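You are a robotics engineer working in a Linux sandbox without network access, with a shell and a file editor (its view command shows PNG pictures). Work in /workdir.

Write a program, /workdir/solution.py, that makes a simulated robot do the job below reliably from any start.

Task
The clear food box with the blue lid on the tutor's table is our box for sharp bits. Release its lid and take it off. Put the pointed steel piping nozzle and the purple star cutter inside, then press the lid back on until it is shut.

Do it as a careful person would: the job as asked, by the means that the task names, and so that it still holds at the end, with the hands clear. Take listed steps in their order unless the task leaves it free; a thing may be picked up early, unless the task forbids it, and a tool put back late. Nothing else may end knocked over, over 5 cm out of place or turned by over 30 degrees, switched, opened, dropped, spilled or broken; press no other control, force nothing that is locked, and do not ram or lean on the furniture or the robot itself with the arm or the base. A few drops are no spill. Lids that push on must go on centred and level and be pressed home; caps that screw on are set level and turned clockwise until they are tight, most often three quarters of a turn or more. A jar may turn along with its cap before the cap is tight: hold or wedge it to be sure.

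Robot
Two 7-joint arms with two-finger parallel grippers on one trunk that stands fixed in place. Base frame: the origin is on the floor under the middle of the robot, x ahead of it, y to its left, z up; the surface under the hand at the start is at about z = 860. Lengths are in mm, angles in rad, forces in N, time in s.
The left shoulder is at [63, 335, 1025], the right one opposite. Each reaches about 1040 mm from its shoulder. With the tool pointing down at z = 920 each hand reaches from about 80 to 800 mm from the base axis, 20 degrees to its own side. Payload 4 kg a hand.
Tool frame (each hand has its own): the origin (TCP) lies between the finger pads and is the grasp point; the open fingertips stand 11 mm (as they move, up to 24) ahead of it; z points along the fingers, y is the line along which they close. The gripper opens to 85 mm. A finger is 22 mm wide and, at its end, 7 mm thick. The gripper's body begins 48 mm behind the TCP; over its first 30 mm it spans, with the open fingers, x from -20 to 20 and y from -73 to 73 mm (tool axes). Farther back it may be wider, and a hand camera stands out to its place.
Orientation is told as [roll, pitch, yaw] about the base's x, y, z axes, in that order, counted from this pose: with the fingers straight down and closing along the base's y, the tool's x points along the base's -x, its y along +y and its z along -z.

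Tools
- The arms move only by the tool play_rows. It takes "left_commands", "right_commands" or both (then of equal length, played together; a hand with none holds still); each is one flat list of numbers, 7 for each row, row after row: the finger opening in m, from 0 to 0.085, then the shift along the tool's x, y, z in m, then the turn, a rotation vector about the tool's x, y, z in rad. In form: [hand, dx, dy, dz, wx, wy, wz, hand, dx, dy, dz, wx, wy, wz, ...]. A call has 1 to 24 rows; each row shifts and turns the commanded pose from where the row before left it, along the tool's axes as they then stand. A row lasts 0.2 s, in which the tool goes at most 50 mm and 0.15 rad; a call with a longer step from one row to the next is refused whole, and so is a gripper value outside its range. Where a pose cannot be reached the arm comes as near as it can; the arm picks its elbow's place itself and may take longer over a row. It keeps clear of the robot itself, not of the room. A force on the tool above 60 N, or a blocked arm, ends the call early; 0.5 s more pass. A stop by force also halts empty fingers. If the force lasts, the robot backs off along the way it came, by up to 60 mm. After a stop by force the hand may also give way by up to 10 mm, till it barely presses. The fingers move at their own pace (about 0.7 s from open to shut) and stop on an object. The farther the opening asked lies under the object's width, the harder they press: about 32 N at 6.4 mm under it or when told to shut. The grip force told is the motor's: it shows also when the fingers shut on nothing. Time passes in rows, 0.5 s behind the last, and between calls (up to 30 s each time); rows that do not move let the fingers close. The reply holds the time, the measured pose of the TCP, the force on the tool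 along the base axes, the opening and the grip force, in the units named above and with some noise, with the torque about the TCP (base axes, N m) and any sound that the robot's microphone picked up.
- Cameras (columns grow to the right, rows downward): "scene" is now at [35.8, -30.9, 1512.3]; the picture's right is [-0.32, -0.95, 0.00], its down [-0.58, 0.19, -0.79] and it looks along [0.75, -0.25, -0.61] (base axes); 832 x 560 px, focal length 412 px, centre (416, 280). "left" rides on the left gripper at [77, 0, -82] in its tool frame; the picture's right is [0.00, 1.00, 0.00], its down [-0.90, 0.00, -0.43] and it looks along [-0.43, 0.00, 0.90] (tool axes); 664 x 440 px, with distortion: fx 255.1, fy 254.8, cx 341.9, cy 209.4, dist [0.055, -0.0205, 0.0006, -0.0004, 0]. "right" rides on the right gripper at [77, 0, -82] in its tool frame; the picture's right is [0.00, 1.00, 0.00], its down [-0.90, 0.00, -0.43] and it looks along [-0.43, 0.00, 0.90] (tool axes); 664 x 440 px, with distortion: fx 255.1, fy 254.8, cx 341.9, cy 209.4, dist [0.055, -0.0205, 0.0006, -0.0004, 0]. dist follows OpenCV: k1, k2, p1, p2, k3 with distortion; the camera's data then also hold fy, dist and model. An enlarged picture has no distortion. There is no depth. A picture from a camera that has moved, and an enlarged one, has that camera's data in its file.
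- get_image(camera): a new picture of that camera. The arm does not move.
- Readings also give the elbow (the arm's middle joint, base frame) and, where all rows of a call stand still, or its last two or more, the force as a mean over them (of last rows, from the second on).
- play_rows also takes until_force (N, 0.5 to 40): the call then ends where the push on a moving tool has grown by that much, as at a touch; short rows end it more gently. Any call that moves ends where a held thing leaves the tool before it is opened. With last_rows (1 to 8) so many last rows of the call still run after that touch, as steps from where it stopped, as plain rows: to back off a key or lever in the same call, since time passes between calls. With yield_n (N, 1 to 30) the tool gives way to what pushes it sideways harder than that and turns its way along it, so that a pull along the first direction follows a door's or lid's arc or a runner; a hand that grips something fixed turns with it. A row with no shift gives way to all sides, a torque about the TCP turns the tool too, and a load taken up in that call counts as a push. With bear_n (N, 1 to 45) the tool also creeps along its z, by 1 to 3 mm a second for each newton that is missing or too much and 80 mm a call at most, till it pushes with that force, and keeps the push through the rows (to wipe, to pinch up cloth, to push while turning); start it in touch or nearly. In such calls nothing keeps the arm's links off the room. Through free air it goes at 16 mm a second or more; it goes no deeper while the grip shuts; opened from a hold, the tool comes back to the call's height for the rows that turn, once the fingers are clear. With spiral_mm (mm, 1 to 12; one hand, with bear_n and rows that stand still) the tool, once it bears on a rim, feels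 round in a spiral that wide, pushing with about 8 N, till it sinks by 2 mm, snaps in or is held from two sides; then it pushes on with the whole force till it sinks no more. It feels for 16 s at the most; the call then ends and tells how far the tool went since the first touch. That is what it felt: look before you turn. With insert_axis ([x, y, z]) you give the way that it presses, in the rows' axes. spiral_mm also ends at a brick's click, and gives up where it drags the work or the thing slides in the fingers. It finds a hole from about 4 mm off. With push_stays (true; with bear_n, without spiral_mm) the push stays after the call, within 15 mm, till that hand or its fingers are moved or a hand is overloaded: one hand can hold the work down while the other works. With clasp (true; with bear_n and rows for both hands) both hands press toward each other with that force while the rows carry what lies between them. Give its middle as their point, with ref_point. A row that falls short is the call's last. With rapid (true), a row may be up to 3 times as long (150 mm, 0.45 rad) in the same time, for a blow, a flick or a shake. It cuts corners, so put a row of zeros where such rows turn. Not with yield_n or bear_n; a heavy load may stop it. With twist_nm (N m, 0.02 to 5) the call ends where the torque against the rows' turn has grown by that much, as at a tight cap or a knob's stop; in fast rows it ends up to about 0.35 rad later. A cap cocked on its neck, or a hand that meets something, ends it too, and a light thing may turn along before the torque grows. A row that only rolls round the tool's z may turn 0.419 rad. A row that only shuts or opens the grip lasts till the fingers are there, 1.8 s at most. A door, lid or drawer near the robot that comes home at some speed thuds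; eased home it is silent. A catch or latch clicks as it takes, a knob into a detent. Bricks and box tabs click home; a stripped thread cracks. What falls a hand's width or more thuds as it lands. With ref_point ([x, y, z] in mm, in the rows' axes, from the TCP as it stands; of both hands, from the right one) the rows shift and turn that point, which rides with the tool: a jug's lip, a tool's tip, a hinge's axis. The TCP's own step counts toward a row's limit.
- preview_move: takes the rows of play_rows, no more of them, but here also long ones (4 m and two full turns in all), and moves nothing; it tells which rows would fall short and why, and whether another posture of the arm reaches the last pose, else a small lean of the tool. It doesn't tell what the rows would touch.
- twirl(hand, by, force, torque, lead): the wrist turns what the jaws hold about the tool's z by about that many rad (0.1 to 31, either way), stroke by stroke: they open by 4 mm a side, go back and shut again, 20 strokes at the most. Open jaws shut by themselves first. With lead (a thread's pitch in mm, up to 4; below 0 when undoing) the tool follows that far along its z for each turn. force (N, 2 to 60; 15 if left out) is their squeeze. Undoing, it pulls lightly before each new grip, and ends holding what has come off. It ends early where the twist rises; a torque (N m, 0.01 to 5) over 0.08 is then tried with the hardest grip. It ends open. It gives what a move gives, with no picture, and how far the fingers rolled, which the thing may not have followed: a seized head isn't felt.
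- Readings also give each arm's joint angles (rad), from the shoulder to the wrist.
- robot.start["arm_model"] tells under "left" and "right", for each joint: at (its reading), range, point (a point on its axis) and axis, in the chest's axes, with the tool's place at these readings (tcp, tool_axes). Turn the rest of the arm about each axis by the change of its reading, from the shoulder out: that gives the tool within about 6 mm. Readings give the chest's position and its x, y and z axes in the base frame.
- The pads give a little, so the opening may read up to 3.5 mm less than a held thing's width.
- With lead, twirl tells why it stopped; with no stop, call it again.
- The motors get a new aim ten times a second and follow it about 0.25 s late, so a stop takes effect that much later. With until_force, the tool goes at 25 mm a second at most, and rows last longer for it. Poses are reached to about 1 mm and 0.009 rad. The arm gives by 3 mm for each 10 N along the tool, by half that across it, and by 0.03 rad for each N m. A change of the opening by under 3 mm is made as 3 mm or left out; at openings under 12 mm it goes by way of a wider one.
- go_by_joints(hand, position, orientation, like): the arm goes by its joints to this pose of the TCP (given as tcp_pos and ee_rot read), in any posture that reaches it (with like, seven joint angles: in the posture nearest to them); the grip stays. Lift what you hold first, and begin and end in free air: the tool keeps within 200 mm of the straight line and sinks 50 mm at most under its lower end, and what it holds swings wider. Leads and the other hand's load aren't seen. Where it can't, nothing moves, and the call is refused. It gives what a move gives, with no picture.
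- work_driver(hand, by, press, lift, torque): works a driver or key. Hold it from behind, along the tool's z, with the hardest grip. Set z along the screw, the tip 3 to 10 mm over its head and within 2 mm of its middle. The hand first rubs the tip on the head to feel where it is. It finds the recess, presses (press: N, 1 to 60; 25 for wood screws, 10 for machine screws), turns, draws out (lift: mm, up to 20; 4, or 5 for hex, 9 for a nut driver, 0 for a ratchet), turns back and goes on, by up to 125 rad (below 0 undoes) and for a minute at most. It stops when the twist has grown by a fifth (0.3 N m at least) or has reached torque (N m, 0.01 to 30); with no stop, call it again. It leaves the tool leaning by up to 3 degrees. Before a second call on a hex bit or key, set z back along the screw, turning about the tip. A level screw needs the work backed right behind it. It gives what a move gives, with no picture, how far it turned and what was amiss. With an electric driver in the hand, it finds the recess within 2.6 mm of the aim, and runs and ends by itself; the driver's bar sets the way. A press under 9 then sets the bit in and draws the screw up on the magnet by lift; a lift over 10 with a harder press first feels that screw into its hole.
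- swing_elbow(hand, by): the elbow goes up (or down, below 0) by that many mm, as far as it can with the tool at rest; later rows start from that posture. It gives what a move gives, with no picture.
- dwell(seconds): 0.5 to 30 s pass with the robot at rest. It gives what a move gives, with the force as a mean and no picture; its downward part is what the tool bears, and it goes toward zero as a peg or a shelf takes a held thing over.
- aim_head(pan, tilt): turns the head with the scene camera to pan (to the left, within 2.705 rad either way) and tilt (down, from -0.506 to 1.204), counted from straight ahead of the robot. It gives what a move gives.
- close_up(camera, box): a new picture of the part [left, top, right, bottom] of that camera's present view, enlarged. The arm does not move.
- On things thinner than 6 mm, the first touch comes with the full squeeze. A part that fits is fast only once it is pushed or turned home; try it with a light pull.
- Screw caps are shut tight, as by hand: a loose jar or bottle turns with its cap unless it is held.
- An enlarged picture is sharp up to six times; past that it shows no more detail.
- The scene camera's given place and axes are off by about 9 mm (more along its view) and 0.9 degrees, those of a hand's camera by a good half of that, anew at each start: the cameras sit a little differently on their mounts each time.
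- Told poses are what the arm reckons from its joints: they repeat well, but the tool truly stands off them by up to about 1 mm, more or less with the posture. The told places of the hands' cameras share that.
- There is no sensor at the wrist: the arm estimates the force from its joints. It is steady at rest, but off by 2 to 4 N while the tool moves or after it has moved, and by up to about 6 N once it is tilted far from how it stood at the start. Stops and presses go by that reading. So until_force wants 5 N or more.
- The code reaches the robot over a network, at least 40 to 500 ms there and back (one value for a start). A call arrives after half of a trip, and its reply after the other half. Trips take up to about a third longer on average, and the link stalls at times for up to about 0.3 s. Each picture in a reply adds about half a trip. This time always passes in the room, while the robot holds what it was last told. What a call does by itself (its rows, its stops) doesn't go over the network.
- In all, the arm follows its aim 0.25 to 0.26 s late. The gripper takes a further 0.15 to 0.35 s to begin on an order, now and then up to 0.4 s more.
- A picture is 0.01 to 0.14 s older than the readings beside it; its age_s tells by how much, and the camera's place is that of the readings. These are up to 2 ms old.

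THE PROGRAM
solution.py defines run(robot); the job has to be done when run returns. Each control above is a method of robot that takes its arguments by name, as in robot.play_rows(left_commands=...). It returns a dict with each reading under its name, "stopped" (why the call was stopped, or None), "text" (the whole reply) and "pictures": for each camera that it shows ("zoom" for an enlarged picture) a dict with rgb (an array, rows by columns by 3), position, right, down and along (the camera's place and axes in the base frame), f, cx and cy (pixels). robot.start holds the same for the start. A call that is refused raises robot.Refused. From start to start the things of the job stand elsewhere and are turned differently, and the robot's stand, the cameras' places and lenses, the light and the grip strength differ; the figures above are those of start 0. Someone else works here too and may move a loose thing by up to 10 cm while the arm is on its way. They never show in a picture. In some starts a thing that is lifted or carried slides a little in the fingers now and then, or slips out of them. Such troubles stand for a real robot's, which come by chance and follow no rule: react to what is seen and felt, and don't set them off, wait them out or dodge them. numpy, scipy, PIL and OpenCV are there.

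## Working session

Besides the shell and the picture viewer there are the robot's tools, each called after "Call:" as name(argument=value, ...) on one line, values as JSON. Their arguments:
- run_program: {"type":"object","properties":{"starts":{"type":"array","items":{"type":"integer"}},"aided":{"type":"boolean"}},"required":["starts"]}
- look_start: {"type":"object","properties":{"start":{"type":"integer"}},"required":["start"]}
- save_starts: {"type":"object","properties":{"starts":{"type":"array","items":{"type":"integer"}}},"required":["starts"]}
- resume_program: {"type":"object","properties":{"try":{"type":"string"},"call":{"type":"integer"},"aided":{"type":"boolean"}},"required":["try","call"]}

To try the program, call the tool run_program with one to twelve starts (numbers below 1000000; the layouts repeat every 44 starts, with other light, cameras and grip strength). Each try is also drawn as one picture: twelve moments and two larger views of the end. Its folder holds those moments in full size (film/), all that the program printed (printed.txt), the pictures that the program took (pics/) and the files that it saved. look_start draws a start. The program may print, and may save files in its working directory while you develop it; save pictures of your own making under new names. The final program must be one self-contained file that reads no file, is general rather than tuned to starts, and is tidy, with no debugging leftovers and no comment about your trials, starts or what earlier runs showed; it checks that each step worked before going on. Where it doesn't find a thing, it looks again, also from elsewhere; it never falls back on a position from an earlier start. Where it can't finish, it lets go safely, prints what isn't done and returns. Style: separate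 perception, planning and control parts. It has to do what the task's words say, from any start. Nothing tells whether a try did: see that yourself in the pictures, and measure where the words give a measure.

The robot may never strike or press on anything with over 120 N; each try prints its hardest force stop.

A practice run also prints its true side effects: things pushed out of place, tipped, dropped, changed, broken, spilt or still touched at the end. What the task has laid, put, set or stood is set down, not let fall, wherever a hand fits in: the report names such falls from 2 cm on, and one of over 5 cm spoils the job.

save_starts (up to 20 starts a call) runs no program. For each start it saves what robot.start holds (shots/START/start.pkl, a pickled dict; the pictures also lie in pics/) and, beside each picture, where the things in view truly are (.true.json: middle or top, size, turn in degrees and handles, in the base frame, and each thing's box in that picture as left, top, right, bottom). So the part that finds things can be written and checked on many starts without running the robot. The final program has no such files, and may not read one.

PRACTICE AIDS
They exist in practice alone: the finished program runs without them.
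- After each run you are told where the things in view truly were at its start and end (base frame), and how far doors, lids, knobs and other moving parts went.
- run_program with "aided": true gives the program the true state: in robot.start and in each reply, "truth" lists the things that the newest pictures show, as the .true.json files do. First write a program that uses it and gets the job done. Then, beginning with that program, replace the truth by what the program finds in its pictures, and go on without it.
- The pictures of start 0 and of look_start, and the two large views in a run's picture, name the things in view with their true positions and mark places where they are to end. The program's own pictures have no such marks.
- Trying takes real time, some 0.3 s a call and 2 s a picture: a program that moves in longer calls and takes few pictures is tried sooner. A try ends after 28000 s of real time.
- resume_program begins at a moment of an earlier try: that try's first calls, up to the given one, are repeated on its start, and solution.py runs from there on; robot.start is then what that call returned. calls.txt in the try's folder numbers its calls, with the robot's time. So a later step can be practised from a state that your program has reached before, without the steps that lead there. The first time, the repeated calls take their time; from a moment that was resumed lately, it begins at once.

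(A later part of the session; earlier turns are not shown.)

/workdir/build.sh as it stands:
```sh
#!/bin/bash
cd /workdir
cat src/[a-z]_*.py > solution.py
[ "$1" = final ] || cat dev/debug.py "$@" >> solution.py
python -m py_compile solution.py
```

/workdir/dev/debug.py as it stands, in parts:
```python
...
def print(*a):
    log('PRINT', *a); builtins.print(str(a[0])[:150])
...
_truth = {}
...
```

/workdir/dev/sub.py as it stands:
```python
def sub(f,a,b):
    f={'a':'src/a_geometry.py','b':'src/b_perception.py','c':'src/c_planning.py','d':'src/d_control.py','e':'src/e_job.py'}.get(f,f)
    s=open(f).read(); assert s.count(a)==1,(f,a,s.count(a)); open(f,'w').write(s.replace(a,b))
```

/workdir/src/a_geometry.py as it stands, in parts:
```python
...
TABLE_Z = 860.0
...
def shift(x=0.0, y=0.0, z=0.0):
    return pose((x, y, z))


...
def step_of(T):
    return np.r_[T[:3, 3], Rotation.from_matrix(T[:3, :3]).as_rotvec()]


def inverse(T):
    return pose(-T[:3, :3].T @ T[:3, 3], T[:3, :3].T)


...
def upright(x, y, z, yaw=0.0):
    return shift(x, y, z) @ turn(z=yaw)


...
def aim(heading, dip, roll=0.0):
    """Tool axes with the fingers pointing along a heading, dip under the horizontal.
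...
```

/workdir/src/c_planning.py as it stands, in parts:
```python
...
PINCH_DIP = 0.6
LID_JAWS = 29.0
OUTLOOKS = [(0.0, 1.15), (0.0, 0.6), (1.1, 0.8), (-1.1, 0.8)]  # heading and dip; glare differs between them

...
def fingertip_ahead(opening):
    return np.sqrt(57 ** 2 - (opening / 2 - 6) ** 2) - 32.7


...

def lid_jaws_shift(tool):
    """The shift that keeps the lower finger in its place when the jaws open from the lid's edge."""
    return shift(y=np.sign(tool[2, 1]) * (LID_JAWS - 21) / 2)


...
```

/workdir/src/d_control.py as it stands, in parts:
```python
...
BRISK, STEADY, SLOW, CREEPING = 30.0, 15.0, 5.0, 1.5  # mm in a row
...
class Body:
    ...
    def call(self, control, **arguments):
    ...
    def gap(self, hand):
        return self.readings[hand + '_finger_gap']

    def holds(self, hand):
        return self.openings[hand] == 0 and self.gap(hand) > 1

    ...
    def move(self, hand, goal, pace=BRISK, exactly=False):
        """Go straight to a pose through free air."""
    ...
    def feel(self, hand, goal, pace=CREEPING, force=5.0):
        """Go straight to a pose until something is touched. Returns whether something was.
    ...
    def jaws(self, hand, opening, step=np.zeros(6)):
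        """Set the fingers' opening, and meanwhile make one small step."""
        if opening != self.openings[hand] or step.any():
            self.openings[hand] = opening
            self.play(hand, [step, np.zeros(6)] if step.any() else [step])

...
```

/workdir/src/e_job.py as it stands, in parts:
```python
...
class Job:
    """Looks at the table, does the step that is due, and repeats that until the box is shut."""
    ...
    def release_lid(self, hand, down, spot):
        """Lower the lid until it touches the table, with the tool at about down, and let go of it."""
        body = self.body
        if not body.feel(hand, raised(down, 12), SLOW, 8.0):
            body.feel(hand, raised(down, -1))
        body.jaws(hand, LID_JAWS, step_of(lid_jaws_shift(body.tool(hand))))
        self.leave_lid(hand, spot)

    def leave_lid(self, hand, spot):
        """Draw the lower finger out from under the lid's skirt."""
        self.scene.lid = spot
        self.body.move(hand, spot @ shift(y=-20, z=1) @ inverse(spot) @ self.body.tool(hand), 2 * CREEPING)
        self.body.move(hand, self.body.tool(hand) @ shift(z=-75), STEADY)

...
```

```bash
cd /workdir; sed -n 330,640p src/b_perception.py; cat /tmp/x.py; cat dev/debug.py; cat dev/state.py
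```

```text
        scores = band_scores(chart, FLANGE, FLANGE_WIDTH, step, yaw)
        if scores.max() > best[1]:
            best = guess @ upright(*places.reshape(-1, 3)[scores.argmax()], yaw), scores.max()
    return best


def spot_stars(view, scene, least, count=1):
    """The places that look most like the star. From straight above only its thin rim is purple."""
    purple = cv2.dilate(star_colour(view) * off_cake(view, scene), np.ones((3, 3)))
    scores = patch_scores(view, purple, scene.table, STAR_HEIGHT / 2, (27,) * 3, [(-27, -2), (10, 22)], 2.0)
    return peaks(scores, scene.table, 2.0, least, count)


def fit_star(view, rough, shape):
    """Turn a shape until it covers the purple blob near a rough pose best, then fit its outline."""
    around = view.mask([cuboid([-45, 45], [-45, 45], [0, 40])], rough)
    contours = cv2.findContours((star_colour(view) * around > 0.4).astype(np.uint8),
                                cv2.RETR_EXTERNAL, cv2.CHAIN_APPROX_SIMPLE)[0]
    blob = cv2.drawContours(np.zeros_like(around), contours, -1, 1.0, cv2.FILLED)
    middle = at_height(view.ray(centroid(blob)), rough[2, 3] + np.vstack(shape)[:, 2].mean())
    guesses = [upright(*middle[:2], rough[2, 3], yaw) for yaw in np.radians(np.arange(0, 180, 6))]
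    guess = min(guesses, key=lambda T: np.abs(view.mask(shape, T) - blob).sum())
    purple = 100 * np.clip(view.blue, 0, 0.35) * ramp(view.red, -0.2, -0.08)
    return fit_outline(view, purple, partial(outline_samples, view, shape, spacing=1.5), guess, ON_A_LEVEL, 4.0)


def spot_icings(view, scene, least, count=1):
    """The rays to what looks most like the pink icing on the nozzle."""
    pink = icing_colour(view) * off_cake(view, scene)
    scores = patch_scores(view, pink, scene.table, 22, (8,) * 3, [(-8, 0), (14, 24)], 2.0)
    return [view.ray(icing_middle(view, place)) for place in peaks(scores, scene.table, 2.0, least, count)]


def icing_middle(view, place):
    """The middle of the icing's outline.

    Bright light leaves only a trace of its colour; a trace that is dim is its reflection in the table.
    """
    near, around = (view.mask([cuboid([-half, half], [-half, half], [8, 36])], place) > 0 for half in (18, 30))
    light, red, blue = (cv2.GaussianBlur(image, (0, 0), 1) - np.median(image[around])
                        for image in (view.rgb[..., 0], view.red, view.blue))
    pink = near & (red > np.where(light > 0, 0.04, 0.12)) & (blue > -0.02)
    count, patches, facts, _ = cv2.connectedComponentsWithStats(np.uint8(pink))
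    if count == 1:
        return view.project(place[:3, 3] + ICING_Z * UP)
    areas = facts[1:, cv2.CC_STAT_AREA]
    outline = cv2.convexHull(cv2.findNonZero(np.uint8(np.r_[False, areas > 0.1 * areas.max()][patches])))
    return centroid(cv2.fillConvexPoly(np.zeros(patches.shape, np.float32), outline, 1.0))


def lying_nozzle(view, icing):
    """The pose of a nozzle on its side: the steel cone runs from the icing where the picture is busy."""
    grey = np.log(view.rgb.mean(-1) + 15)
    scale = view.f / np.linalg.norm(view.pose[:3, 3] - icing)
    busy = np.abs(grey - cv2.GaussianBlur(grey, (0, 0), 4 * scale)) * (1 - icing_colour(view))
    cone = filled((-14, 4), (-8, 8), (10, 10), 1.0)
    under = icing - LYING_ICING_Z * UP
    poses = [upright(*under, yaw) @ shift(x=-LYING_ICING_X) for yaw in np.radians(np.arange(0, 360, 4))]
    scores = np.array([view.sample(busy, apply(T, cone)[None]).mean() for T in poses])
    weights = np.maximum(scores - 0.7 * scores.max(), 0) * [T[:3, 0] @ poses[scores.argmax()][:3, 0] > 0.6
                                                            for T in poses]
    x, y, _ = weights @ np.array(poses)[:, :3, 0]
    return upright(*under, np.arctan2(y, x)) @ shift(x=-LYING_ICING_X)


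def at_height(ray, z):
    origin, direction = ray
    return origin + direction * (z - origin[2]) / direction[2]


def meeting_point(rays):
    """The point nearest to all rays, and how far it lies from the farthest."""
    across = [np.eye(3) - np.outer(direction, direction) for _, direction in rays]
    point = np.linalg.lstsq(sum(across), sum(a @ ray[0] for a, ray in zip(across, rays)), rcond=None)[0]
    return point, max(np.linalg.norm(a @ (point - ray[0])) for a, ray in zip(across, rays))


def solve_mount(sightings, lid, lid_spread, mount_spread, pixel_spread=1.0):
    """How a camera truly sits on its mount, from its sightings of the shut lid.

    Returns the mount's correction, the lid's pose and the misfit in pixels.
    """
    spread = np.r_[mount_spread, lid_spread, np.tile([0.3] * 3 + [0.002] * 3, len(sightings))]

    def unpack(values):
        values = values * spread
        return nudge(values[:6]), lid @ upright(*values[6:8], 0, values[8]), values[9:].reshape(-1, 6)

    def misfits(values, wobbly=True):
        mount, lid_pose, wobbles = unpack(values)
        errors = []
        for sighting, wobble in zip(sightings, wobbles):
            same_way = sighting.pose[:3, 0] @ lid[:3, 0] > 0
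            camera = sighting.view.told @ mount @ nudge(wobble * wobbly)
            local = apply(inverse(camera) @ lid_pose @ turn(z=0 if same_way else np.pi), sighting.points)
            errors.append(((sighting.view.pixels(local) - sighting.pixels) * sighting.normals).sum(1))
        return np.concatenate(errors)

    best = least_squares(lambda values: np.r_[misfits(values) / pixel_spread, values], np.zeros(len(spread))).x
    return *unpack(best)[:2], np.sqrt(np.mean(misfits(best, wobbly=False) ** 2))


class Eyes:
    """Takes pictures and finds the things in them: roughly in a wide one, then in an enlarged one."""

    def __init__(self, body, scene):
        self.body, self.scene = body, scene
        self.mounts = {camera: np.eye(4) for camera in ('scene', *HANDS)}

    def look(self, camera):
        picture = self.body.call('get_image', camera=camera)['pictures'][camera]
        return View(camera, picture, self.mounts[camera], self.scene.table)

    def enlarge(self, view, T, half_sizes):
        """A close-up of a block around a pose."""
        pixels = view.project(apply(T, cuboid(*[(-half, half) for half in half_sizes])))
        low, high = pixels.min(0), pixels.max(0)
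        half = view.size * np.clip(((high - low) / view.size).max() / 2, 1 / 12, 1 / 2)
        if half[0] > 0.4 * view.size[0]:
            return view
        middle = np.clip((low + high) / 2, half, view.size - half)
        box = [int(round(edge)) for edge in (*(middle - half), *(middle + half))]
        picture = self.body.call('close_up', camera=view.camera, box=box)['pictures']['zoom']
        return View(view.camera, picture, self.mounts[view.camera], self.scene.table)

    def lid(self, view, z, freedom):
        """A sighting of the lid, whose skirt is about z over the table, or None."""
        guesses = [T for T in (self.scene.lid, spot_lid(view, self.scene, z)) if T is not None]
        if not guesses:
            return None
        blue = lid_colour(view) * off_cake(view, self.scene) + 0.05
        rough = max((fit_lid(view, guess, freedom) for guess in guesses),
                    key=lambda fit: fit.support * (blue * view.mask(LID_SHAPE, fit.pose)).sum()).pose
        sighting = fit_lid(self.enlarge(view, raised(rough, 5), (105, 65, 15)), rough, freedom)
        plausible = -25 < sighting.pose[2, 3] - TABLE_Z < 110 and tilt_of(sighting.pose) < 0.9
        return sighting if plausible and sighting.support > 0.5 else None

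    def box(self, view, last):
        """The pose of the open box, where it last was unless it shows better nearby, or None."""
        around = self.enlarge(view, raised(last, RIM_Z), (200, 170, 0))
        here, here_score = spot_box(around, last, 6, 0.06, 1.0)
        there, there_score = spot_box(around, last, 120, 0.7, 1.0)
        if there_score > max(0.29, 1.2 * here_score):
            here = there
        elif here_score < 0.22:
            return None
        return spot_box(self.enlarge(view, raised(here, RIM_Z), (94, 58, 0)), here, 3, 0.035, 0.25)[0]

    def star(self, view, ground_along):
        """The pose of the star and whether it is tipped, or None. ground_along tells what it rests on."""
        for rough in spot_stars(view, self.scene, 0.03, 3):
            near = self.enlarge(view, raised(rough, 20), (45, 45, 20))
            for place in spot_stars(near, self.scene, 0.08):
                ray = near.ray(near.project(place[:3, 3] + STAR_HEIGHT / 2 * UP))
                ground = TABLE_Z + ground_along(ray)
                place = upright(*at_height(ray, ground + STAR_HEIGHT / 2)[:2], ground)
                flat, tipped = (fit_star(near, place, shape) for shape in (STAR_SHAPE, TIPPED_STAR_SHAPE))
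                best = max(flat, tipped, key=lambda sighting: sighting.support)
                if best.support > 0.4:
                    return best.pose, best is tipped
        return None

    def icing(self, view):
        """A close-up of the nozzle and the ray to its icing, or None."""
        doubtful = None
        for rough in spot_icings(view, self.scene, 0.05, 3):
            near = self.enlarge(view, pose(at_height(rough, TABLE_Z + 22)), (42, 42, 10))
            for ray in spot_icings(near, self.scene, 0.55):
                return near, ray
            for ray in spot_icings(near, self.scene, 0.33):
                doubtful = doubtful or (near, ray)
        return doubtful


class Tracker:
    """Keeps the scene up to date from what is seen and heard."""

    def __init__(self, body, eyes, scene):
        self.body, self.eyes, self.scene = body, eyes, scene
        self.unmeasured = [*HANDS, 'scene']
        self.icing_rays = []

    @property
    def lid_shut(self):
        """The lid starts shut; it pops whenever it lets go and snaps whenever it shuts."""
        return [sound for sound in ['snap', *self.body.sounds] if sound in ('pop', 'snap')][-1] == 'snap'

    def measure_hand_camera(self, hand, sightings):
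        """Set a hand's camera right, and with it the lid's pose, from several sightings of the shut lid.

        One sighting that does not agree with the others is left out.
        """
        if None in sightings:
            raise Trouble(f'the {hand} hand does not see the lid')
        solve = partial(solve_mount, lid=levelled(sightings[-1].pose, LID_SHUT_Z),
                        lid_spread=[30, 30, 0.2], mount_spread=[6, 6, 8] + [0.01] * 3)
        mount, lid, misfit = solve(sightings)
        if misfit > 0.8:
            mount, lid, misfit = min(map(solve, itertools.combinations(sightings, len(sightings) - 1)),
                                     key=lambda solution: solution[2])
        if misfit > 2:
            raise Trouble(f'the views of the {hand} hand do not agree')
        self.eyes.mounts[hand] = mount
        self.scene.lid, self.scene.box = lid, levelled(lid, 0)
        self.unmeasured.remove(hand)

    def measure_head_camera(self, sighting):
        """Set the head's camera right, so that it sees the shut lid where the hands do."""
        if sighting is not None:
            self.eyes.mounts['scene'] = solve_mount([sighting], self.scene.lid, [0.3, 0.3, 0.003],
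                                                    [7, 7, 11] + [0.01] * 3, 15.0)[0]
        self.unmeasured.remove('scene')

    def locate_bystanders(self, view):
        """Note the things that have no part in the job and are to be kept clear of."""
        for name, finder in [('cake', find_cake), ('cookie', find_cookie)]:
            found = finder(view, self.scene.table)
            if found is not None:
                setattr(self.scene, name, found)

    def locate(self, name, view):
        """Look for a thing in a picture and note its pose. Returns whether it was seen."""
        finders = dict(lid=self.lid_pose, box=self.box_pose, star=self.star_pose, nozzle=self.nozzle_pose)
        found = finders[name](view)
        if found is None:
            return False
        last = getattr(self.scene, name)
        if last is not None and name != 'nozzle':
            flat_star = name == 'star' and name not in self.scene.tipped
            found = turned_like(found, last, 5 if flat_star else 2)
        if name != 'box':
            setattr(self.scene, name, found)
        if name == 'box' or name == 'lid' and self.shows_box(found):
            self.scene.place_box(found)
        return True

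    def shows_box(self, lid):
        """Whether the lid's place is the best that is known of the box's."""
        return self.lid_shut or lid_is_seated(lid) or lid_is_aloft(lid) and not over_box(self.scene, lid)

    def check_boxed(self, name, view):
        """Count a sharp bit as boxed if a hand's look from above shows it on the box's floor."""
        self.scene.boxed |= {name}
        self.icing_rays = []
        self.locate('box', view)
        if not (self.locate(name, view) and over_box(self.scene, getattr(self.scene, name), 5)):
            self.scene.boxed -= {name}

    def lid_pose(self, view):
        """A lid that is shut, or lies on the table, is level at a known height; else it may lie anyhow."""
        if self.lid_shut:
            trusted = view.camera in HANDS and not self.unmeasured
            sighting = self.eyes.lid(view, LID_SHUT_Z, ON_A_LEVEL if trusted else ANYHOW)
            return sighting and on_level(sighting, LID_SHUT_Z)
        sighting = self.eyes.lid(view, np.clip(self.scene.lid[2, 3] - TABLE_Z, 20, 50), ANYHOW)
        if sighting and lid_is_parked(replace(self.scene, lid=sighting.pose)):
            return on_level(sighting, LID_PARKED_Z)
        return sighting and sighting.pose

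    def box_pose(self, view):
        """The head sees the clear box less well than the hands; it only tells if the box was moved."""
        found = self.eyes.box(view, self.scene.box)
        if found is not None and view.camera == 'scene':
            distance, angle = apart(found, self.scene.box)
            return self.scene.box if distance < 8 and angle < 0.1 else found
        return found

    def ground_along(self, name, ray):
        """How high over the table the ground is on which a sharp bit is seen along a ray."""
        on_lid = LID_PARKED_Z + LID_DISH_Z
        if lid_is_parked(self.scene) and over_lid(self.scene, pose(at_height(ray, TABLE_Z + on_lid + 10)), -4):
            return on_lid
        return BOX_FLOOR_Z * (name in self.scene.boxed)

    def star_pose(self, view):
        seen = self.eyes.star(view, partial(self.ground_along, 'star'))
        if seen is None:
            return None
        self.note_tipped('star', seen[1])
        return seen[0]

    def note_tipped(self, name, tipped):
        self.scene.tipped = self.scene.tipped | {name} if tipped else self.scene.tipped - {name}

    def nozzle_pose(self, view):
        """Two looks from one hand tell the icing's height, and so whether the nozzle stands or lies."""
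        seen = self.eyes.icing(view)
        if seen is None:
            return None
        near, ray = seen
        floor = TABLE_Z + self.ground_along('nozzle', ray)
        self.icing_rays = [*self.icing_rays, ray][-2:] if view.camera in HANDS else []
        if len(self.icing_rays) == 2:
            icing, miss = meeting_point(self.icing_rays)
            if miss < 2.5 and 0 < icing[2] - floor < ICING_Z + 10:
                self.note_tipped('nozzle', icing[2] - floor < (ICING_Z + LYING_ICING_Z) / 2)
        if 'nozzle' in self.scene.tipped:
            return lying_nozzle(near, at_height(ray, floor + LYING_ICING_Z))
        return upright(*at_height(ray, floor + ICING_Z)[:2], floor)

    def lid_in_hand(self, hand, grip):
        """The tool's pose in the frame of the lid that it holds. Glare can feign a slight turn of it."""
        view, guess = self.eyes.look(hand), self.body.tool(hand) @ inverse(grip)
        sighting = fit_lid(view, guess, ANYHOW)
        if abs(yaw_of(inverse(guess) @ sighting.pose)) < 0.055:
            sighting = fit_lid(view, guess, UNTURNED)
        if sighting.support < 0.3:
            raise Trouble('the lid is not seen in the hand')
        return inverse(sighting.pose) @ self.body.tool(hand)
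def _run(robot):
    b=Body(robot); b.openings['left']=0; b.openings['right']=85
    def see(tag):
        r=b.call('get_image',camera='left'); b.call('get_image',camera='scene')
        print(tag,'');builtins.print(tag,b.tool('left')[:3,3],b.gap('left'),_truth.get('lid'))
    see('held')
    T=b.tool('left'); h=T[:3,2]*[1,1,0]; h/=np.linalg.norm(h)
    b.jaws('left',LID_JAWS,step_of(lid_jaws_shift(T))); see('open')
    b.move('left',shift(*(-20*h+UP))@b.tool('left'),3); see('out')
    b.move('left',b.tool('left')@shift(z=-75),STEADY); see('back')


# ---- development only
import builtins, time, traceback, sys
np.set_printoptions(suppress=True, precision=1, linewidth=200)
_log = open('log.txt', 'w')
_clock = [0.0]
def log(*a): builtins.print('%6.1f' % _clock[0], *a, file=_log, flush=True)
def print(*a):
    log('PRINT', *a); builtins.print(str(a[0])[:150])
def fmt(T):
    if T is None: return 'None'
    return '(%.1f %.1f %.1f y%.1f t%.1f)' % (*T[:3, 3], np.degrees(yaw_of(T)), np.degrees(tilt_of(T)))
_truth = {}
_NAMES = {'food box': 'box', 'used piping nozzle': 'nozzle', 'star cookie cutter': 'star', 'lid': 'lid'}
_ncall = [0]
_call = Body.call
def call(self, control, **kw):
    reply = _call(self, control, **kw); _clock[0] = reply.get('clock', _clock[0]); _ncall[0] += 1
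    T = reply.get('truth')
    if T:
        for t in (T.get('things', T) if isinstance(T, dict) else T):
            if t['name'] in _NAMES: _truth[_NAMES[t['name']]] = (t['centre'], t.get('yaw'), t.get('tilt'), round(_clock[0]))
    h = kw.get('hand') or next((x for x in HANDS if x + '_commands' in kw), None)
    extra = [l for l in reply['text'].split('\n') if not l.startswith(('left_', 'right_', 'chest', 'head ', 'clock', 'stopped')) and 'allow a turn' not in l and l.strip()]
    if h:
        log('   #%d' % _ncall[0], control[:4], h[0], len(kw.get(h + '_commands', [])) // 7, {k: v for k, v in kw.items() if k in ('until_force', 'bear_n')} or '', reply[h + '_tcp_pos'], reply[h + '_ee_rot'], 'F', reply[h + '_contact_force'], 'M', reply[h + '_moment'], 'gap', reply[h + '_finger_gap'], ('STOP ' + reply['stopped'][:90]) if reply['stopped'] else '', [e[:120] for e in extra] or '')
    return reply
Body.call = call
def wrap(cls, name, show=None):
    f = getattr(cls, name)
    def g(self, *a, **k):
        if show is None: log('>>', name, *[x for x in a if isinstance(x, str)], '#%d' % _ncall[0])
        r = f(self, *a, **k)
        if show: show(self, r, *a, **k)
        return r
    setattr(cls, name, g)
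for _n in 'hook_lid seat_lid open_box make_room take_lid park_lid lay_lid_down put_lid_on press_lid slide prepare_route set_aside put_in let_go search survey set_down'.split(): wrap(Job, _n)
wrap(Tracker, 'locate', lambda s, r, name, view: log(' = ', name, view.camera, r and fmt(getattr(s.scene, name)), 'TIPPED' if name in s.scene.tipped else '', 'truth', _truth.get(name)))
wrap(Tracker, 'lid_in_hand', lambda s, r, hand, grip: log(' =  in hand', step_of(grip @ inverse(r)) * [1, 1, 1, 57.3, 57.3, 57.3], fmt(s.body.tool(hand) @ inverse(r)), _truth.get('lid')))
wrap(Job, 'begin', lambda s, r, *a, **k: log(' -  plan', r.hand, 'cost %.1f' % r.cost, fmt(r.spot), r.postures[0].round(2).tolist(), s.body.posture(r.hand).round(2).tolist()))
_solve = solve_mount
def solve_mount(*a, **k):
    r = _solve(*a, **k); log(' =  mount', step_of(r[0]) * [1, 1, 1, 1000, 1000, 1000], fmt(r[1]), 'misfit %.2f' % r[2], [round(float(s.support), 2) for s in a[0]], _truth.get('lid')); return r
_fit = fit_outline
_spot_box = spot_box
def spot_box(*a):
    r = _spot_box(*a); _supports.append(round(float(r[1]), 2)); return r
def fit_outline(view, image, shape, *a, **k):
    r = _fit(view, image, shape, *a, **k); _supports.append(round(float(r.support), 2)); return r
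_supports = []
for _n in ('lid', 'box', 'star'):
    def _show(s, r, *a, _n=_n, **k):
        log('      fit', _n, _supports[-3:]); _supports.clear()
    wrap(Eyes, _n, _show)
_meet = meeting_point
def meeting_point(rays):
    r = _meet(rays); log('      icing', r[0], '%.1f' % r[1]); return r
import pickle, copy
_meta = []
_vinit = View.__init__
def _vi(self, camera, picture, *a):
    _vinit(self, camera, picture, *a); self.key = int(np.asarray(picture['rgb']).astype(np.int64).sum())
    if _meta and _open[0]: _meta[-1]['zoom_keys'].append(self.key)
View.__init__ = _vi
_open = [False]
def _record(kind, eyes, view, **kw):
    sc = eyes.scene
    _meta.append(dict(kind=kind, key=view.key, zoom_keys=[], camera=view.camera, told=view.told, f=view.f, mount=eyes.mounts[view.camera], scene=dict(vars(sc)), truth=copy.deepcopy(_truth), t=_clock[0], **kw))
    pickle.dump(_meta, open('meta.pkl', 'wb'))
for _n in ('lid', 'box', 'star', 'icing'):
    def _mk(_n, f):
        def g(self, view, *a):
            _record(_n, self, view, args=a if _n != 'star' else (0,)); _open[0] = True
            try: return f(self, view, *a)
            finally:
                _open[0] = False; pickle.dump(_meta, open('meta.pkl', 'wb'))
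        return g
    setattr(Eyes, _n, _mk(_n, getattr(Eyes, _n)))
_run = run
def run(robot):
    t = time.process_time()
    try: _run(robot)
    except BaseException:
        log(traceback.format_exc()); raise
    log('END cpu %.0f calls %d' % (time.process_time() - t, _ncall[0]))
"""state.py run time: code that rebuilds the job's knowledge at that time, for resume_program"""
import pickle,sys,numpy as np
M=pickle.load(open('/workdir/runs/%s/meta.pkl'%sys.argv[1],'rb')); t=float(sys.argv[2])
m={x['camera']:x['mount'].tolist() for x in M}
S=[x for x in M if x['t']<=t+.1][-1]['scene']
print('''
def restored(robot, boxed=(), lid_shut=False, holding=None):
    job=Job(robot); job.tracker.unmeasured=[]; job.body.sounds=[] if lid_shut else ['pop']; job.scene.boxed=frozenset(boxed)
    job.eyes.mounts.update({k:np.array(v) for k,v in %r.items()})
    for k,v in %r.items(): setattr(job.scene,k,np.array(v))
    job.scene.tipped=%r
    for h in HANDS: job.body.openings[h]=0 if h==holding else round(job.body.gap(h))
    return job
'''%(m,{k:v.tolist() for k,v in S.items() if isinstance(v,np.ndarray)},S['tipped']))
```

```bash
cd /workdir; cat > /tmp/e.py <<'EOF'
from sub import sub
sub('c', '''LID_JAWS = 29.0
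''', '''LID_JAWS, SHEDDING_JAWS = 29.0, 56.0
''')
sub('c', '''def lid_jaws_shift(tool):
    """The shift that keeps the lower finger in its place when the jaws open from the lid's edge."""
    return shift(y=np.sign(tool[2, 1]) * (LID_JAWS - 21) / 2)
''', '''def lid_jaws_shift(tool, opening):
    """The shift that keeps the lower finger in its place when the jaws open from the lid's edge."""
    return shift(y=np.sign(tool[2, 1]) * (opening - 21) / 2)


def shedding(tool):
    """The open jaws' way out from under a lid that hangs: down and back, so steep that it slides off."""
    side = np.sign(tool[2, 1])
    fingertip = shift(y=-side * (SHEDDING_JAWS / 2 + 7), z=fingertip_ahead(SHEDDING_JAWS))
    start = upright(*(tool @ fingertip)[:2, 3], TABLE_Z + 4, np.arctan2(tool[1, 2], tool[0, 2]))
    steep = aim(0, 1.05, -side * np.pi / 2) @ inverse(fingertip)
    return [start @ shift(x=-back) @ steep for back in (45, 80)]
''')
sub('e', '''        body.jaws(hand, LID_JAWS, step_of(lid_jaws_shift(body.tool(hand))))
        self.leave_lid(hand, spot)
''', '''        if self.lid_has_swung(hand) or body.tool(hand)[2, 3] > down[2, 3] + 8:
            self.shed_lid(hand, spot)
        else:
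            body.jaws(hand, LID_JAWS, step_of(lid_jaws_shift(body.tool(hand), LID_JAWS)))
            self.leave_lid(hand, spot)

    def lid_has_swung(self, hand):
        """Whether the fingers are shut one above the other on the lid, but not across its edge."""
        body = self.body
        return body.holds(hand) and abs(body.tool(hand)[2, 1]) > 0.5 and abs(body.gap(hand) - 20.5) > 2.2

    def shed_lid(self, hand, spot):
        """Let a lid that stands on its far edge sink to the table and slide off the lower finger."""
        body = self.body
        self.scene.lid = spot
        body.jaws(hand, SHEDDING_JAWS, step_of(lid_jaws_shift(body.tool(hand), SHEDDING_JAWS)))
        for tool in shedding(body.tool(hand)):
            body.feel(hand, tool, SLOW, 10.0)
        body.move(hand, body.tool(hand) @ shift(z=-75), STEADY)
''')
EOF
./py /tmp/e.py
cat > /tmp/x.py <<'EOF'
def _run(robot):
    job=Job(robot); b=job.body; b.openings['left']=0; b.openings['right']=85; hand='left'
    def see(tag):
        b.call('get_image',camera='scene')
        builtins.print(tag,b.tool('left')[:3,3],b.gap('left'),_truth.get('lid'))
    see('held'); builtins.print(job.lid_has_swung(hand))
    b.jaws(hand, SHEDDING_JAWS, step_of(lid_jaws_shift(b.tool(hand), SHEDDING_JAWS))); see('open')
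    for tool in shedding(b.tool(hand)):
        r=b.feel(hand, tool, SLOW, 10.0); see('shed %s'%r)
    b.move(hand, b.tool(hand) @ shift(z=-75), STEADY); see('back')
EOF
./build.sh /tmp/x.py
```

```text
(no output)
```

Call:
resume_program(try="071_start3010", call=78, aided=true)

```text
start 3010: the program ran to its end; ended at 148 s after 9 calls; force stops 0; side effects: none; picture: runs/074_start3010/film.png
truly, at the start (base frame, mm): food box middle [691.0, -70.0, 890.0], turned 90.0 degrees; used piping nozzle middle [643.0, 198.0, 881.0], turned -157.0 degrees; star cookie cutter middle [746.0, -251.0, 870.0], turned 58.0 degrees; plain cookie middle [471.0, -220.0, 864.0], turned 90.0 degrees; right tutor socket switch middle [272.0, 27.0, 931.0], turned to -7.0 degrees (shut -7.0, open 7.0); left tutor socket switch middle [272.0, -17.0, 931.0], turned to -7.0 degrees (shut -7.0, open 7.0); lid middle [691.0, -70.0, 919.0], turned 90.0 degrees; two-tier marbled cake middle [525.0, 385.0, 991.0], turned 90.0 degrees
truly, at the end (base frame, mm): food box middle [692.0, -69.0, 890.0], turned 89.0 degrees; used piping nozzle middle [643.0, 198.0, 881.0], turned -157.0 degrees; star cookie cutter middle [746.0, -251.0, 870.0], turned 58.0 degrees; lid middle [482.0, 0.0, 878.0], turned 130.0 degrees; left tutor socket switch middle [272.0, -17.0, 931.0], turned to -7.0 degrees (shut -7.0, open 7.0); right tutor socket switch middle [272.0, 27.0, 931.0], turned to -7.0 degrees (shut -7.0, open 7.0); plain cookie middle [471.0, -220.0, 864.0], turned 90.0 degrees
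truly, parts that move: right tutor socket switch turns from -7 (shut) to 7 (open) degrees: -7 at the start, -7 to -7 on the way, -7 at the end; left tutor socket switch turns from -7 (shut) to 7 (open) degrees: -7 at the start, -7 to -7 on the way, -7 at the end
held [485.    5.5 903.1] 16.4 ([504.0, 19.0, 890.0], 131.0, 28, 0)
True
open [492.1  11.4 917.1] 56.0 ([504.0, 19.0, 890.0], 131.0, 27, 141)
shed False [471.7  -6.3 899.7] 56.0 ([488.0, 5.0, 885.0], 130.0, 18, 144)
shed False [444.3 -29.2 897.7] 56.0 ([482.0, 0.0, 878.0], 130.0, 0, 146)
back [415.9 -52.7 963.5] 56.0 ([482.0, 0.0, 878.0], 130.0, 0, 148)
```

Call:
resume_program(try="071_start3011", call=78, aided=true)

```text
start 3011: the program ran to its end; ended at 151 s after 9 calls; force stops 0; side effects: none; picture: runs/075_start3011/film.png
truly, at the start (base frame, mm): food box middle [680.0, -155.0, 890.0], turned 90.0 degrees; used piping nozzle middle [607.0, -187.0, 881.0], turned 174.0 degrees; star cookie cutter middle [541.0, -115.0, 870.0], turned -29.0 degrees; left tutor socket switch middle [322.0, 83.0, 931.0], turned to -7.0 degrees (shut -7.0, open 7.0); right tutor socket switch middle [322.0, 127.0, 931.0], turned to -7.0 degrees (shut -7.0, open 7.0); plain cookie middle [460.0, -305.0, 864.0], turned 90.0 degrees; lid middle [680.0, -155.0, 919.0], turned 90.0 degrees
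truly, at the end (base frame, mm): food box middle [681.0, -153.0, 890.0], turned 90.0 degrees; used piping nozzle middle [607.0, -187.0, 881.0], turned 174.0 degrees; star cookie cutter middle [541.0, -115.0, 870.0], turned -29.0 degrees; lid middle [603.0, 53.0, 878.0], turned 110.0 degrees; left tutor socket switch middle [322.0, 83.0, 931.0], turned to -7.0 degrees (shut -7.0, open 7.0); right tutor socket switch middle [322.0, 127.0, 931.0], turned to -7.0 degrees (shut -7.0, open 7.0); plain cookie middle [460.0, -305.0, 864.0], turned 90.0 degrees
truly, parts that move: left tutor socket switch turns from -7 (shut) to 7 (open) degrees: -7 at the start, -7 to -7 on the way, -7 at the end; right tutor socket switch turns from -7 (shut) to 7 (open) degrees: -7 at the start, -7 to -7 on the way, -7 at the end
held [603.3  47.5 949.8] 16.0 ([627.0, 58.0, 907.0], 111.0, 61, 0)
True
open [612.7  51.9 964.2] 56.0 ([624.0, 59.0, 906.0], 111.0, 60, 143)
shed False [585.7  41.6 898.5] 56.0 ([607.0, 54.0, 883.0], 110.0, 12, 147)
shed False [553.6  31.1 898.8] 56.0 ([603.0, 53.0, 878.0], 110.0, 0, 149)
back [518.8  18.1 963.3] 56.0 ([603.0, 53.0, 878.0], 110.0, 0, 151)
```

```bash
cd /workdir; cat runs/0[4-7]*/printed.txt | grep -i trouble | sed 's/[0-9]\+/N/g' | sort | uniq -c | sort -rn | head -40; grep -l "not seen in the hand" runs/*/printed.txt
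```

```text
    167 Trouble: no hand has a free route.
     76 Trouble: the lid has not gone onto the box.
     39 Trouble: the left hand does not see the lid.
     30 Trouble: the nozzle does not stay in its place.
     26 Trouble: dropped.
     25 Trouble: the left fingers shut to N mm instead of N.
     19 Trouble: the right fingers shut to N mm instead of N.
     10 Trouble: the right hand lost what it held.
      7 Trouble: the lid is not to be found.
      6 Trouble: the right hand does not see the lid.
      6 Trouble: the left hand lost what it held.
      5 Trouble: the open box is not seen.
      4 Trouble: the lid has slid in the fingers.
      4 Trouble: the lid has not let go.
      3 Trouble: the fingertips do not feel the lid.
      1 Trouble: there is no free way for the left arm.
      1 Trouble: there is no free route for the lid.
      1 Trouble: the star is not to be found.
      1 Trouble: the right hand was stopped (stopped in row N (right hand): the arm was blocked (hand on something outside); the commanded pose is now the mea
      1 Trouble: the right hand fell short of its pose.
      1 Trouble: the right hand does not see the star.
      1 Trouble: the lid does not stay in its place.
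      1 Trouble: the left hand fell short of its pose.
      1 Trouble: the left hand does not see the nozzle.
      1 Trouble while letting go: the left hand lost what it held.
      1 <run_path>.Trouble: the lid is not seen in the hand
      1     raise Trouble('the lid is not seen in the hand')
runs/061_start456789/printed.txt
```

```bash
cd /workdir; grep -n "" runs/071_start3009/log.txt | sed -n '/open_box/,$p' | cut -c1-230 | head -70
```

```text
43:  75.3 >> open_box #43
44:  84.4    #44 go_b r 0  [781.8, -108.8, 953.8] [-0.002, 1.12, -1.607] F [-0.3, -3.3, -0.3] M [-0.02, 0.11, 0.35] gap 85.3  
45:  84.4  -  plan right cost 1.8 None [-0.08, 1.29, -0.0, 0.45, -1.12, 1.54, 1.74] [-0.09, 1.29, -0.02, 0.44, -1.1, 1.54, 1.74]
46:  84.4       fit lid [0.88, 0.88, 0.87]
47:  84.4  =  lid right (784.7 28.8 911.0 y89.4 t0.0)  truth None
48:  87.1    #47 play r 4  [780.4, -90.1, 910.3] [-0.002, 1.122, -1.624] F [-0.4, -2.5, -0.7] M [0.24, 0.11, 0.25] gap 85.3  
49:  87.1       fit lid [0.84, 0.84, 0.84]
50:  87.1  =  lid right (784.4 28.7 911.0 y89.4 t0.0)  truth None
51:  89.0    #50 play r 1  [780.3, -90.4, 910.4] [-0.002, 1.122, -1.624] F [-0.5, -2.4, -0.6] M [0.23, 0.1, 0.24] gap 85.3  
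52:  89.9    #51 play r 1  [780.3, -90.4, 910.4] [-0.002, 1.122, -1.624] F [-0.5, -2.6, -0.6] M [0.24, 0.11, 0.25] gap 85.3  
53:  93.2    #52 play r 13  [783.3, -32.1, 881.7] [-0.004, 1.122, -1.624] F [-0.5, -2.2, -2.5] M [0.27, 0.07, 0.29] gap 85.3  
54:  95.0    #53 play r 1  [783.6, -32.3, 882.4] [-0.002, 1.113, -1.625] F [-0.5, -2.9, -1.9] M [0.28, -0.01, 0.29] gap 77.1  
55:  96.5    #54 play l 1  [358.0, 579.3, 1221.2] [0.004, 0.142, -2.438] F [-0.9, 0.5, -0.7] M [0.02, -0.04, -0.07] gap 40.5  
56:  99.8    #55 go_b l 0  [531.9, 536.0, 1273.6] [-0.812, 0.538, 3.007] F [0.9, 0.0, -1.7] M [0.43, 0.14, -0.27] gap 40.5  
57: 103.2    #56 go_b l 0  [659.5, 29.6, 974.9] [-0.967, 0.002, 1.557] F [-0.5, -0.6, -0.6] M [0.26, -0.08, -0.01] gap 40.5  
58: 103.2  -  plan left cost 0.9 None [0.71, 0.59, 0.0, 1.77, 1.67, 0.56, -0.56] [0.7, 0.59, -0.01, 1.77, 1.67, 0.56, -0.56]
59: 103.2       fit lid [0.84, 0.84, 0.84]
60: 103.2  =  lid left (784.2 29.6 911.0 y89.9 t0.0)  truth None
61: 105.5    #59 play l 3  [690.5, 30.8, 955.9] [-0.974, 0.002, 1.576] F [-0.3, -0.3, 0.8] M [0.08, 0.15, -0.09] gap 40.5  
62: 106.3    #60 play l 1  [689.6, 28.8, 955.2] [-0.974, 0.0, 1.566] F [-0.1, -0.6, 1.0] M [0.24, 0.24, -0.05] gap 40.5  
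63: 109.0    #61 play l 10  [726.3, 30.4, 928.9] [-0.965, -0.007, 1.566] F [-0.6, 1.2, 1.1] M [-0.03, 0.08, -0.17] gap 40.5  
64: 110.3    #62 play l 1  [726.6, 30.3, 930.1] [-0.965, -0.005, 1.567] F [-0.8, 0.9, 2.6] M [-0.01, 0.03, -0.15] gap 20.9  
65: 111.5    #63 play l 2  [726.4, 30.4, 930.9] [-0.964, -0.005, 1.567] F [0.5, 0.4, -0.9] M [0.08, 0.13, -0.15] gap 20.9  
66: 112.5    #64 play l 2  [726.5, 30.2, 932.4] [-0.961, -0.007, 1.567] F [0.2, 0.3, -3.3] M [0.17, 0.2, -0.24] gap 20.4  
67: 113.6    #65 play l 2  [726.7, 30.0, 936.8] [-0.964, -0.005, 1.566] F [-1.0, -0.6, -1.7] M [0.1, 0.31, -0.13] gap 20.4  ['heard: pop']
68: 114.9    #66 play r 1  [782.7, -32.3, 882.5] [0.014, 1.114, -1.604] F [-0.4, -1.8, -1.1] M [0.13, 0.25, 0.33] gap 85.3  
69: 116.7    #67 play l 6  [722.3, 30.6, 929.8] [-1.23, -0.007, 1.567] F [-2.1, 3.1, -1.2] M [0.26, 0.51, -0.24] gap 20.4  
70: 118.0    #68 play l 3  [711.1, 29.0, 932.9] [-1.253, 0.011, 1.567] F [0.7, 0.6, -1.7] M [0.2, 0.01, -0.27] gap 20.4  
71: 119.8    #69 play r 1  [783.5, -32.4, 882.1] [0.005, 1.114, -1.622] F [-0.5, -2.1, -0.4] M [0.1, 0.26, 0.26] gap 68.5  
72: 119.8 PRINT Trouble: the right fingers shut to 68 mm instead of 77.
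73: 119.8 >> let_go #69
74: 121.2    #70 play l 24 {'until_force': 5.0} [711.7, 31.1, 925.6] [-1.262, 0.014, 1.574] F [1.2, 1.8, 0.2] M [0.01, 0.21, -0.03] gap 20.4 STOP stopped in row 4 (left hand): the force on the tool changed by as much as was asked;
75: 122.5    #71 play l 24 {'until_force': 5.0} [712.1, 30.7, 924.3] [-1.265, 0.012, 1.571] F [2.1, 1.8, 0.4] M [0.13, 0.15, 0.12] gap 20.4 STOP stopped in row 3 (left hand): the force on the tool changed by as much as was asked; 
76: 124.3    #72 play l 1  [710.9, 29.5, 924.6] [-1.251, 0.007, 1.569] F [-0.1, 0.9, 1.0] M [0.15, 0.14, -0.32] gap 28.8  
77: 127.8    #73 play l 14  [649.1, 30.3, 944.8] [-1.251, 0.007, 1.567] F [0.3, -0.2, 0.1] M [0.29, 0.06, -0.14] gap 28.8  
78: 128.8    #74 play l 2  [648.9, 30.3, 974.4] [-1.253, 0.007, 1.567] F [0.5, 0.1, -0.2] M [0.08, 0.1, -0.2] gap 28.8  
79: 130.2    #75 play r 24 {'until_force': 5.0} [784.5, -34.5, 878.6] [0.023, 1.11, -1.614] F [1.4, -2.4, 1.7] M [0.07, 0.29, 0.58] gap 62.0 STOP stopped in row 3 (right hand): the force on the tool changed by as much as was asked
80: 131.3    #76 play r 24 {'until_force': 5.0} [784.1, -33.8, 878.9] [0.025, 1.11, -1.613] F [-0.1, -2.0, 0.9] M [0.0, 0.21, 0.42] gap 62.0 STOP stopped in row 3 (right hand): the force on the tool changed by as much as was asked
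81: 132.7    #77 play r 1  [784.1, -33.8, 878.8] [0.025, 1.11, -1.613] F [-0.4, -2.4, -0.8] M [0.04, 0.08, 0.37] gap 70.8  
82: 136.2    #78 play r 14  [780.7, -90.6, 907.3] [0.026, 1.11, -1.611] F [-1.8, -0.9, -1.5] M [0.09, 0.17, 0.09] gap 70.8  
83: 137.4    #79 play r 3  [780.3, -90.2, 937.1] [0.025, 1.108, -1.613] F [-0.3, -1.4, -2.0] M [0.22, 0.07, 0.21] gap 70.8  
84: 141.4    #80 go_b l 0  [486.2, 572.8, 1261.8] [-0.986, 0.503, -3.105] F [0.2, -0.6, 0.1] M [0.45, 0.12, -0.14] gap 28.8  
85: 145.4    #81 go_b l 0  [358.5, 579.1, 1221.0] [-0.004, 0.143, -2.445] F [-0.7, 0.9, 0.6] M [-0.14, -0.02, -0.16] gap 28.8  
86: 151.4    #82 go_b r 0  [358.0, -579.5, 1221.4] [-0.003, 0.143, 2.444] F [1.2, 1.2, -2.6] M [-0.15, 0.23, -0.07] gap 70.8  
87: 151.4 >> survey #82
88: 151.4       fit lid [1.0, 1.0, 1.0]
89: 151.4  =  lid scene (784.3 43.7 907.6 y105.6 t0.3)  truth None
90: 151.4  =  nozzle scene (683.4 69.2 860.0 y0.0 t0.0)  truth None
91: 151.4       fit star [0.73, 0.46]
92: 151.4  =  star scene (633.2 -334.9 860.0 y46.0 t0.0)  truth None
93: 151.4 >> open_box #86
94: 151.4 >> make_room #86
95: 151.4 >> slide #86
96: 151.4 PRINT Trouble: no hand has a free route.
97: 151.4 >> let_go #86
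98: 151.4 >> survey #86
99: 151.4       fit lid [1.0, 1.0, 1.0]
100: 151.4  =  lid scene (784.2 43.7 907.6 y105.6 t0.3)  truth None
101: 151.4  =  nozzle scene (683.4 69.3 860.0 y0.0 t0.0)  truth None
102: 151.4       fit star [0.74, 0.47]
103: 151.4  =  star scene (633.2 -334.9 860.0 y45.9 t0.0)  truth None
104: 151.4 >> open_box #90
105: 151.4 >> make_room #90
106: 151.4 >> slide #90
107: 151.4 PRINT Trouble: no hand has a free route.
108: 151.4 >> let_go #90
109: 151.4 >> survey #90
110: 151.4       fit lid [1.0, 1.0, 1.0]
111: 151.4  =  lid scene (784.3 43.7 907.6 y105.6 t0.3)  truth None
112: 151.4  =  nozzle scene (683.4 69.3 860.0 y0.0 t0.0)  truth None
```

```bash
cd /workdir; ls runs/071_start3009/ runs/071_start3009/film; sed -n 60,85p runs/071_start3009/calls.txt | cut -c1-200; for r in runs/071_start30*; do echo $r; grep -A4 "heard: pop" $r/log.txt | head -5 | cut -c1-170 | tail -3; done
```

```text
runs/071_start3009/:
calls.txt
film
film.png
log.txt
meta.pkl
pics
printed.txt
solution.py

runs/071_start3009/film:
00_0s.png
01_19s.png
02_41s.png
03_67s.png
04_75s.png
05_95s.png
06_115s.png
07_145s.png
08_157s.png
09_167s.png
10_175s.png
11_184s.png
60 106.3 s play_rows
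61 109.0 s play_rows
62 110.3 s play_rows
63 111.5 s play_rows
64 112.5 s play_rows
65 113.6 s play_rows
66 114.9 s play_rows
67 116.7 s play_rows
68 118.0 s play_rows
69 119.8 s play_rows
70 121.2 s play_rows
71 122.5 s play_rows
72 124.3 s play_rows
73 127.8 s play_rows
74 128.8 s play_rows
75 130.2 s play_rows
76 131.3 s play_rows
77 132.7 s play_rows
78 136.2 s play_rows
79 137.4 s play_rows
80 141.4 s go_by_joints
81 145.4 s go_by_joints
82 151.4 s go_by_joints
83 151.6 s get_image
84 152.3 s close_up
85 152.7 s close_up
runs/071_start3000
 146.6    #89 play l 6  [620.0, 125.9, 930.6] [-1.238, -0.003, 1.573] F [-0.2, -1.2, -1.6] M [0.44, -0.21, 0.13] gap 20.3  
 147.8    #90 play l 3  [606.7, 125.7, 930.8] [-1.243, 0.005, 1.573] F [-0.4, 2.0, -2.7] M [0.52, -0.42, -0.16] gap 20.3  
 149.4    #91 play r 1  [681.5, 64.3, 882.2] [0.018, 1.119, -1.56] F [-0.1, 0.9, -1.0] M [0.0, 0.09, -0.17] gap 76.8  
runs/071_start3001
 129.6    #66 play l 6  [602.5, -18.4, 931.0] [-1.236, 0.002, 1.562] F [0.3, 1.2, 1.6] M [-0.18, 0.43, -0.04] gap 20.3  
 131.1    #67 play l 3  [588.4, -16.8, 931.1] [-1.243, 0.002, 1.564] F [1.1, 0.2, 3.2] M [0.04, 0.61, -0.09] gap 20.3  
 133.2    #68 play r 1  [665.3, -78.1, 882.0] [-0.012, 1.122, -1.581] F [-1.3, 1.3, -3.2] M [0.37, -0.16, -0.3] gap 77.2  
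runs/071_start3002
 119.3    #64 play l 6  [570.1, 34.2, 931.1] [-1.243, 0.002, 1.566] F [-0.6, 0.3, 0.1] M [0.11, 0.13, 0.02] gap 20.4  
 120.6    #65 play l 3  [557.0, 34.2, 930.2] [-1.241, 0.002, 1.565] F [-0.4, -0.1, -0.1] M [0.32, 0.05, 0.09] gap 20.4  
 122.5    #66 play r 1  [632.5, -25.7, 883.1] [0.002, 1.049, -1.483] F [1.6, -2.4, 0.4] M [0.18, -0.09, 0.25] gap 77.6  
runs/071_start3003
 110.9    #67 play l 6  [618.2, 93.2, 930.6] [-1.243, 0.002, 1.567] F [0.4, -3.3, 1.6] M [0.01, 0.42, 0.53] gap 20.5  
 112.0    #68 play l 3  [605.3, 92.7, 930.8] [-1.243, 0.002, 1.569] F [2.8, -4.3, 1.0] M [0.12, 0.47, 0.69] gap 20.5  
 113.8    #69 play r 1  [679.6, 28.1, 881.9] [0.011, 1.115, -1.565] F [-0.5, -0.1, -1.7] M [-0.2, -0.15, -0.07] gap 76.7  
runs/071_start3004
 124.5    #71 play l 6  [568.4, -171.2, 929.3] [-1.246, 0.002, 1.578] F [-0.2, -0.7, -2.0] M [-0.09, -0.3, 0.21] gap 20.3  
 125.7    #72 play l 3  [554.9, -171.5, 930.7] [-1.244, 0.003, 1.578] F [0.1, -1.9, -2.6] M [0.08, -0.25, 0.4] gap 20.3  
 127.5    #73 play r 1  [628.5, -233.4, 882.8] [0.011, 1.126, -1.566] F [-1.3, 2.2, -0.4] M [-0.03, -0.29, 0.1] gap 77.1  
runs/071_start3005
 108.9    #64 play l 6  [652.5, -16.0, 930.7] [-1.237, 0.0, 1.572] F [1.7, 0.3, 0.2] M [0.2, 0.32, -0.17] gap 20.3  
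 110.1    #65 play l 3  [639.1, -17.1, 930.2] [-1.244, 0.0, 1.572] F [-0.5, 2.5, 0.6] M [-0.03, 0.47, -0.53] gap 20.3  
 111.7    #66 play r 1  [710.6, -80.5, 883.0] [-0.004, 1.052, -1.574] F [1.1, -2.5, -0.7] M [0.17, 0.05, 0.03] gap 77.3  
runs/071_start3006
 108.8    #67 play l 6  [618.9, 101.0, 929.7] [-1.237, -0.004, 1.555] F [2.6, 1.0, -1.0] M [0.02, 0.24, 0.02] gap 20.4  
 110.0    #68 play l 3  [605.4, 102.7, 930.6] [-1.246, 0.005, 1.555] F [4.1, 1.3, -1.5] M [0.1, 0.23, -0.06] gap 20.4  
 111.7    #69 play r 1  [678.3, 39.1, 882.0] [-0.009, 1.119, -1.581] F [-0.6, -2.1, 2.3] M [-0.41, -0.11, -0.16] gap 76.8  
runs/071_start3007
 109.3    #65 play l 6  [568.8, -115.2, 931.9] [-1.246, 0.003, 1.564] F [-0.5, 1.5, -1.2] M [-0.04, -0.17, -0.05] gap 20.4  
 110.5    #66 play l 3  [554.4, -115.4, 930.4] [-1.234, -0.005, 1.564] F [-0.2, 1.0, -1.4] M [0.09, -0.27, 0.0] gap 20.4  
 112.3    #67 play r 1  [631.1, -176.2, 882.1] [0.012, 1.12, -1.557] F [0.2, -1.5, 0.3] M [0.01, 0.01, 0.11] gap 77.0  
runs/071_start3008
 111.2    #64 play l 6  [725.4, -19.3, 928.8] [-1.241, -0.005, 1.572] F [-2.1, -3.0, -2.5] M [0.15, -0.15, 0.14] gap 20.4  
 112.5    #65 play l 3  [712.4, -18.8, 930.3] [-1.24, 0.004, 1.574] F [-2.0, -1.7, -1.9] M [0.38, -0.02, -0.11] gap 20.4  
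 114.2    #66 play r 1  [782.7, -77.4, 883.0] [-0.002, 1.05, -1.656] F [0.2, -1.6, -1.6] M [0.17, 0.02, -0.06] gap 77.2  
runs/071_start3009
 116.7    #67 play l 6  [722.3, 30.6, 929.8] [-1.23, -0.007, 1.567] F [-2.1, 3.1, -1.2] M [0.26, 0.51, -0.24] gap 20.4  
 118.0    #68 play l 3  [711.1, 29.0, 932.9] [-1.253, 0.011, 1.567] F [0.7, 0.6, -1.7] M [0.2, 0.01, -0.27] gap 20.4  
 119.8    #69 play r 1  [783.5, -32.4, 882.1] [0.005, 1.114, -1.622] F [-0.5, -2.1, -0.4] M [0.1, 0.26, 0.26] gap 68.5  
runs/071_start3010
 111.1    #65 play l 6  [630.3, -68.5, 931.0] [-1.241, -0.002, 1.576] F [0.8, 1.3, -3.9] M [-0.62, -0.43, -0.08] gap 20.4  
 113.0    #66 play l 3  [616.6, -68.5, 931.0] [-1.239, 0.007, 1.576] F [1.9, -0.1, -3.3] M [-0.46, -0.15, -0.07] gap 20.4  
 114.7    #67 play r 1  [691.9, -130.4, 883.4] [0.005, 1.054, -1.566] F [-3.2, 0.4, -0.6] M [0.24, -0.38, 0.06] gap 77.2  
runs/071_start3011
 114.9    #66 play l 6  [620.3, -155.7, 930.0] [-1.239, 0.004, 1.581] F [-0.7, 1.7, 1.5] M [0.09, 0.05, -0.25] gap 20.4  
 116.2    #67 play l 3  [607.9, -156.0, 929.9] [-1.246, -0.003, 1.581] F [0.3, 3.2, 1.1] M [0.11, -0.03, -0.62] gap 20.4  
 118.2    #68 play r 1  [681.2, -215.7, 882.9] [-0.01, 1.12, -1.587] F [2.0, 2.1, -3.6] M [0.26, 0.3, 0.56] gap 77.2  
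```

```bash
cd /workdir; cat > /tmp/x.py <<'EOF'
def _run(robot):
    job=Job(robot); b=job.body; b.openings['left']=0; b.openings['right']=85; hand='left'
    def see(tag):
        b.call('get_image',camera='scene'); b.call('close_up',camera='scene',box=[330,80,500,195]); b.call('get_image',camera='right')
        builtins.print(tag,b.tool('left')[:3,3],b.gap('left'),b.gap('right'),_truth.get('lid'),_truth.get('box'))
    see('start')
    b.jaws('right',0); see('grip')
EOF
./build.sh /tmp/x.py
```

```text
(no output)
```

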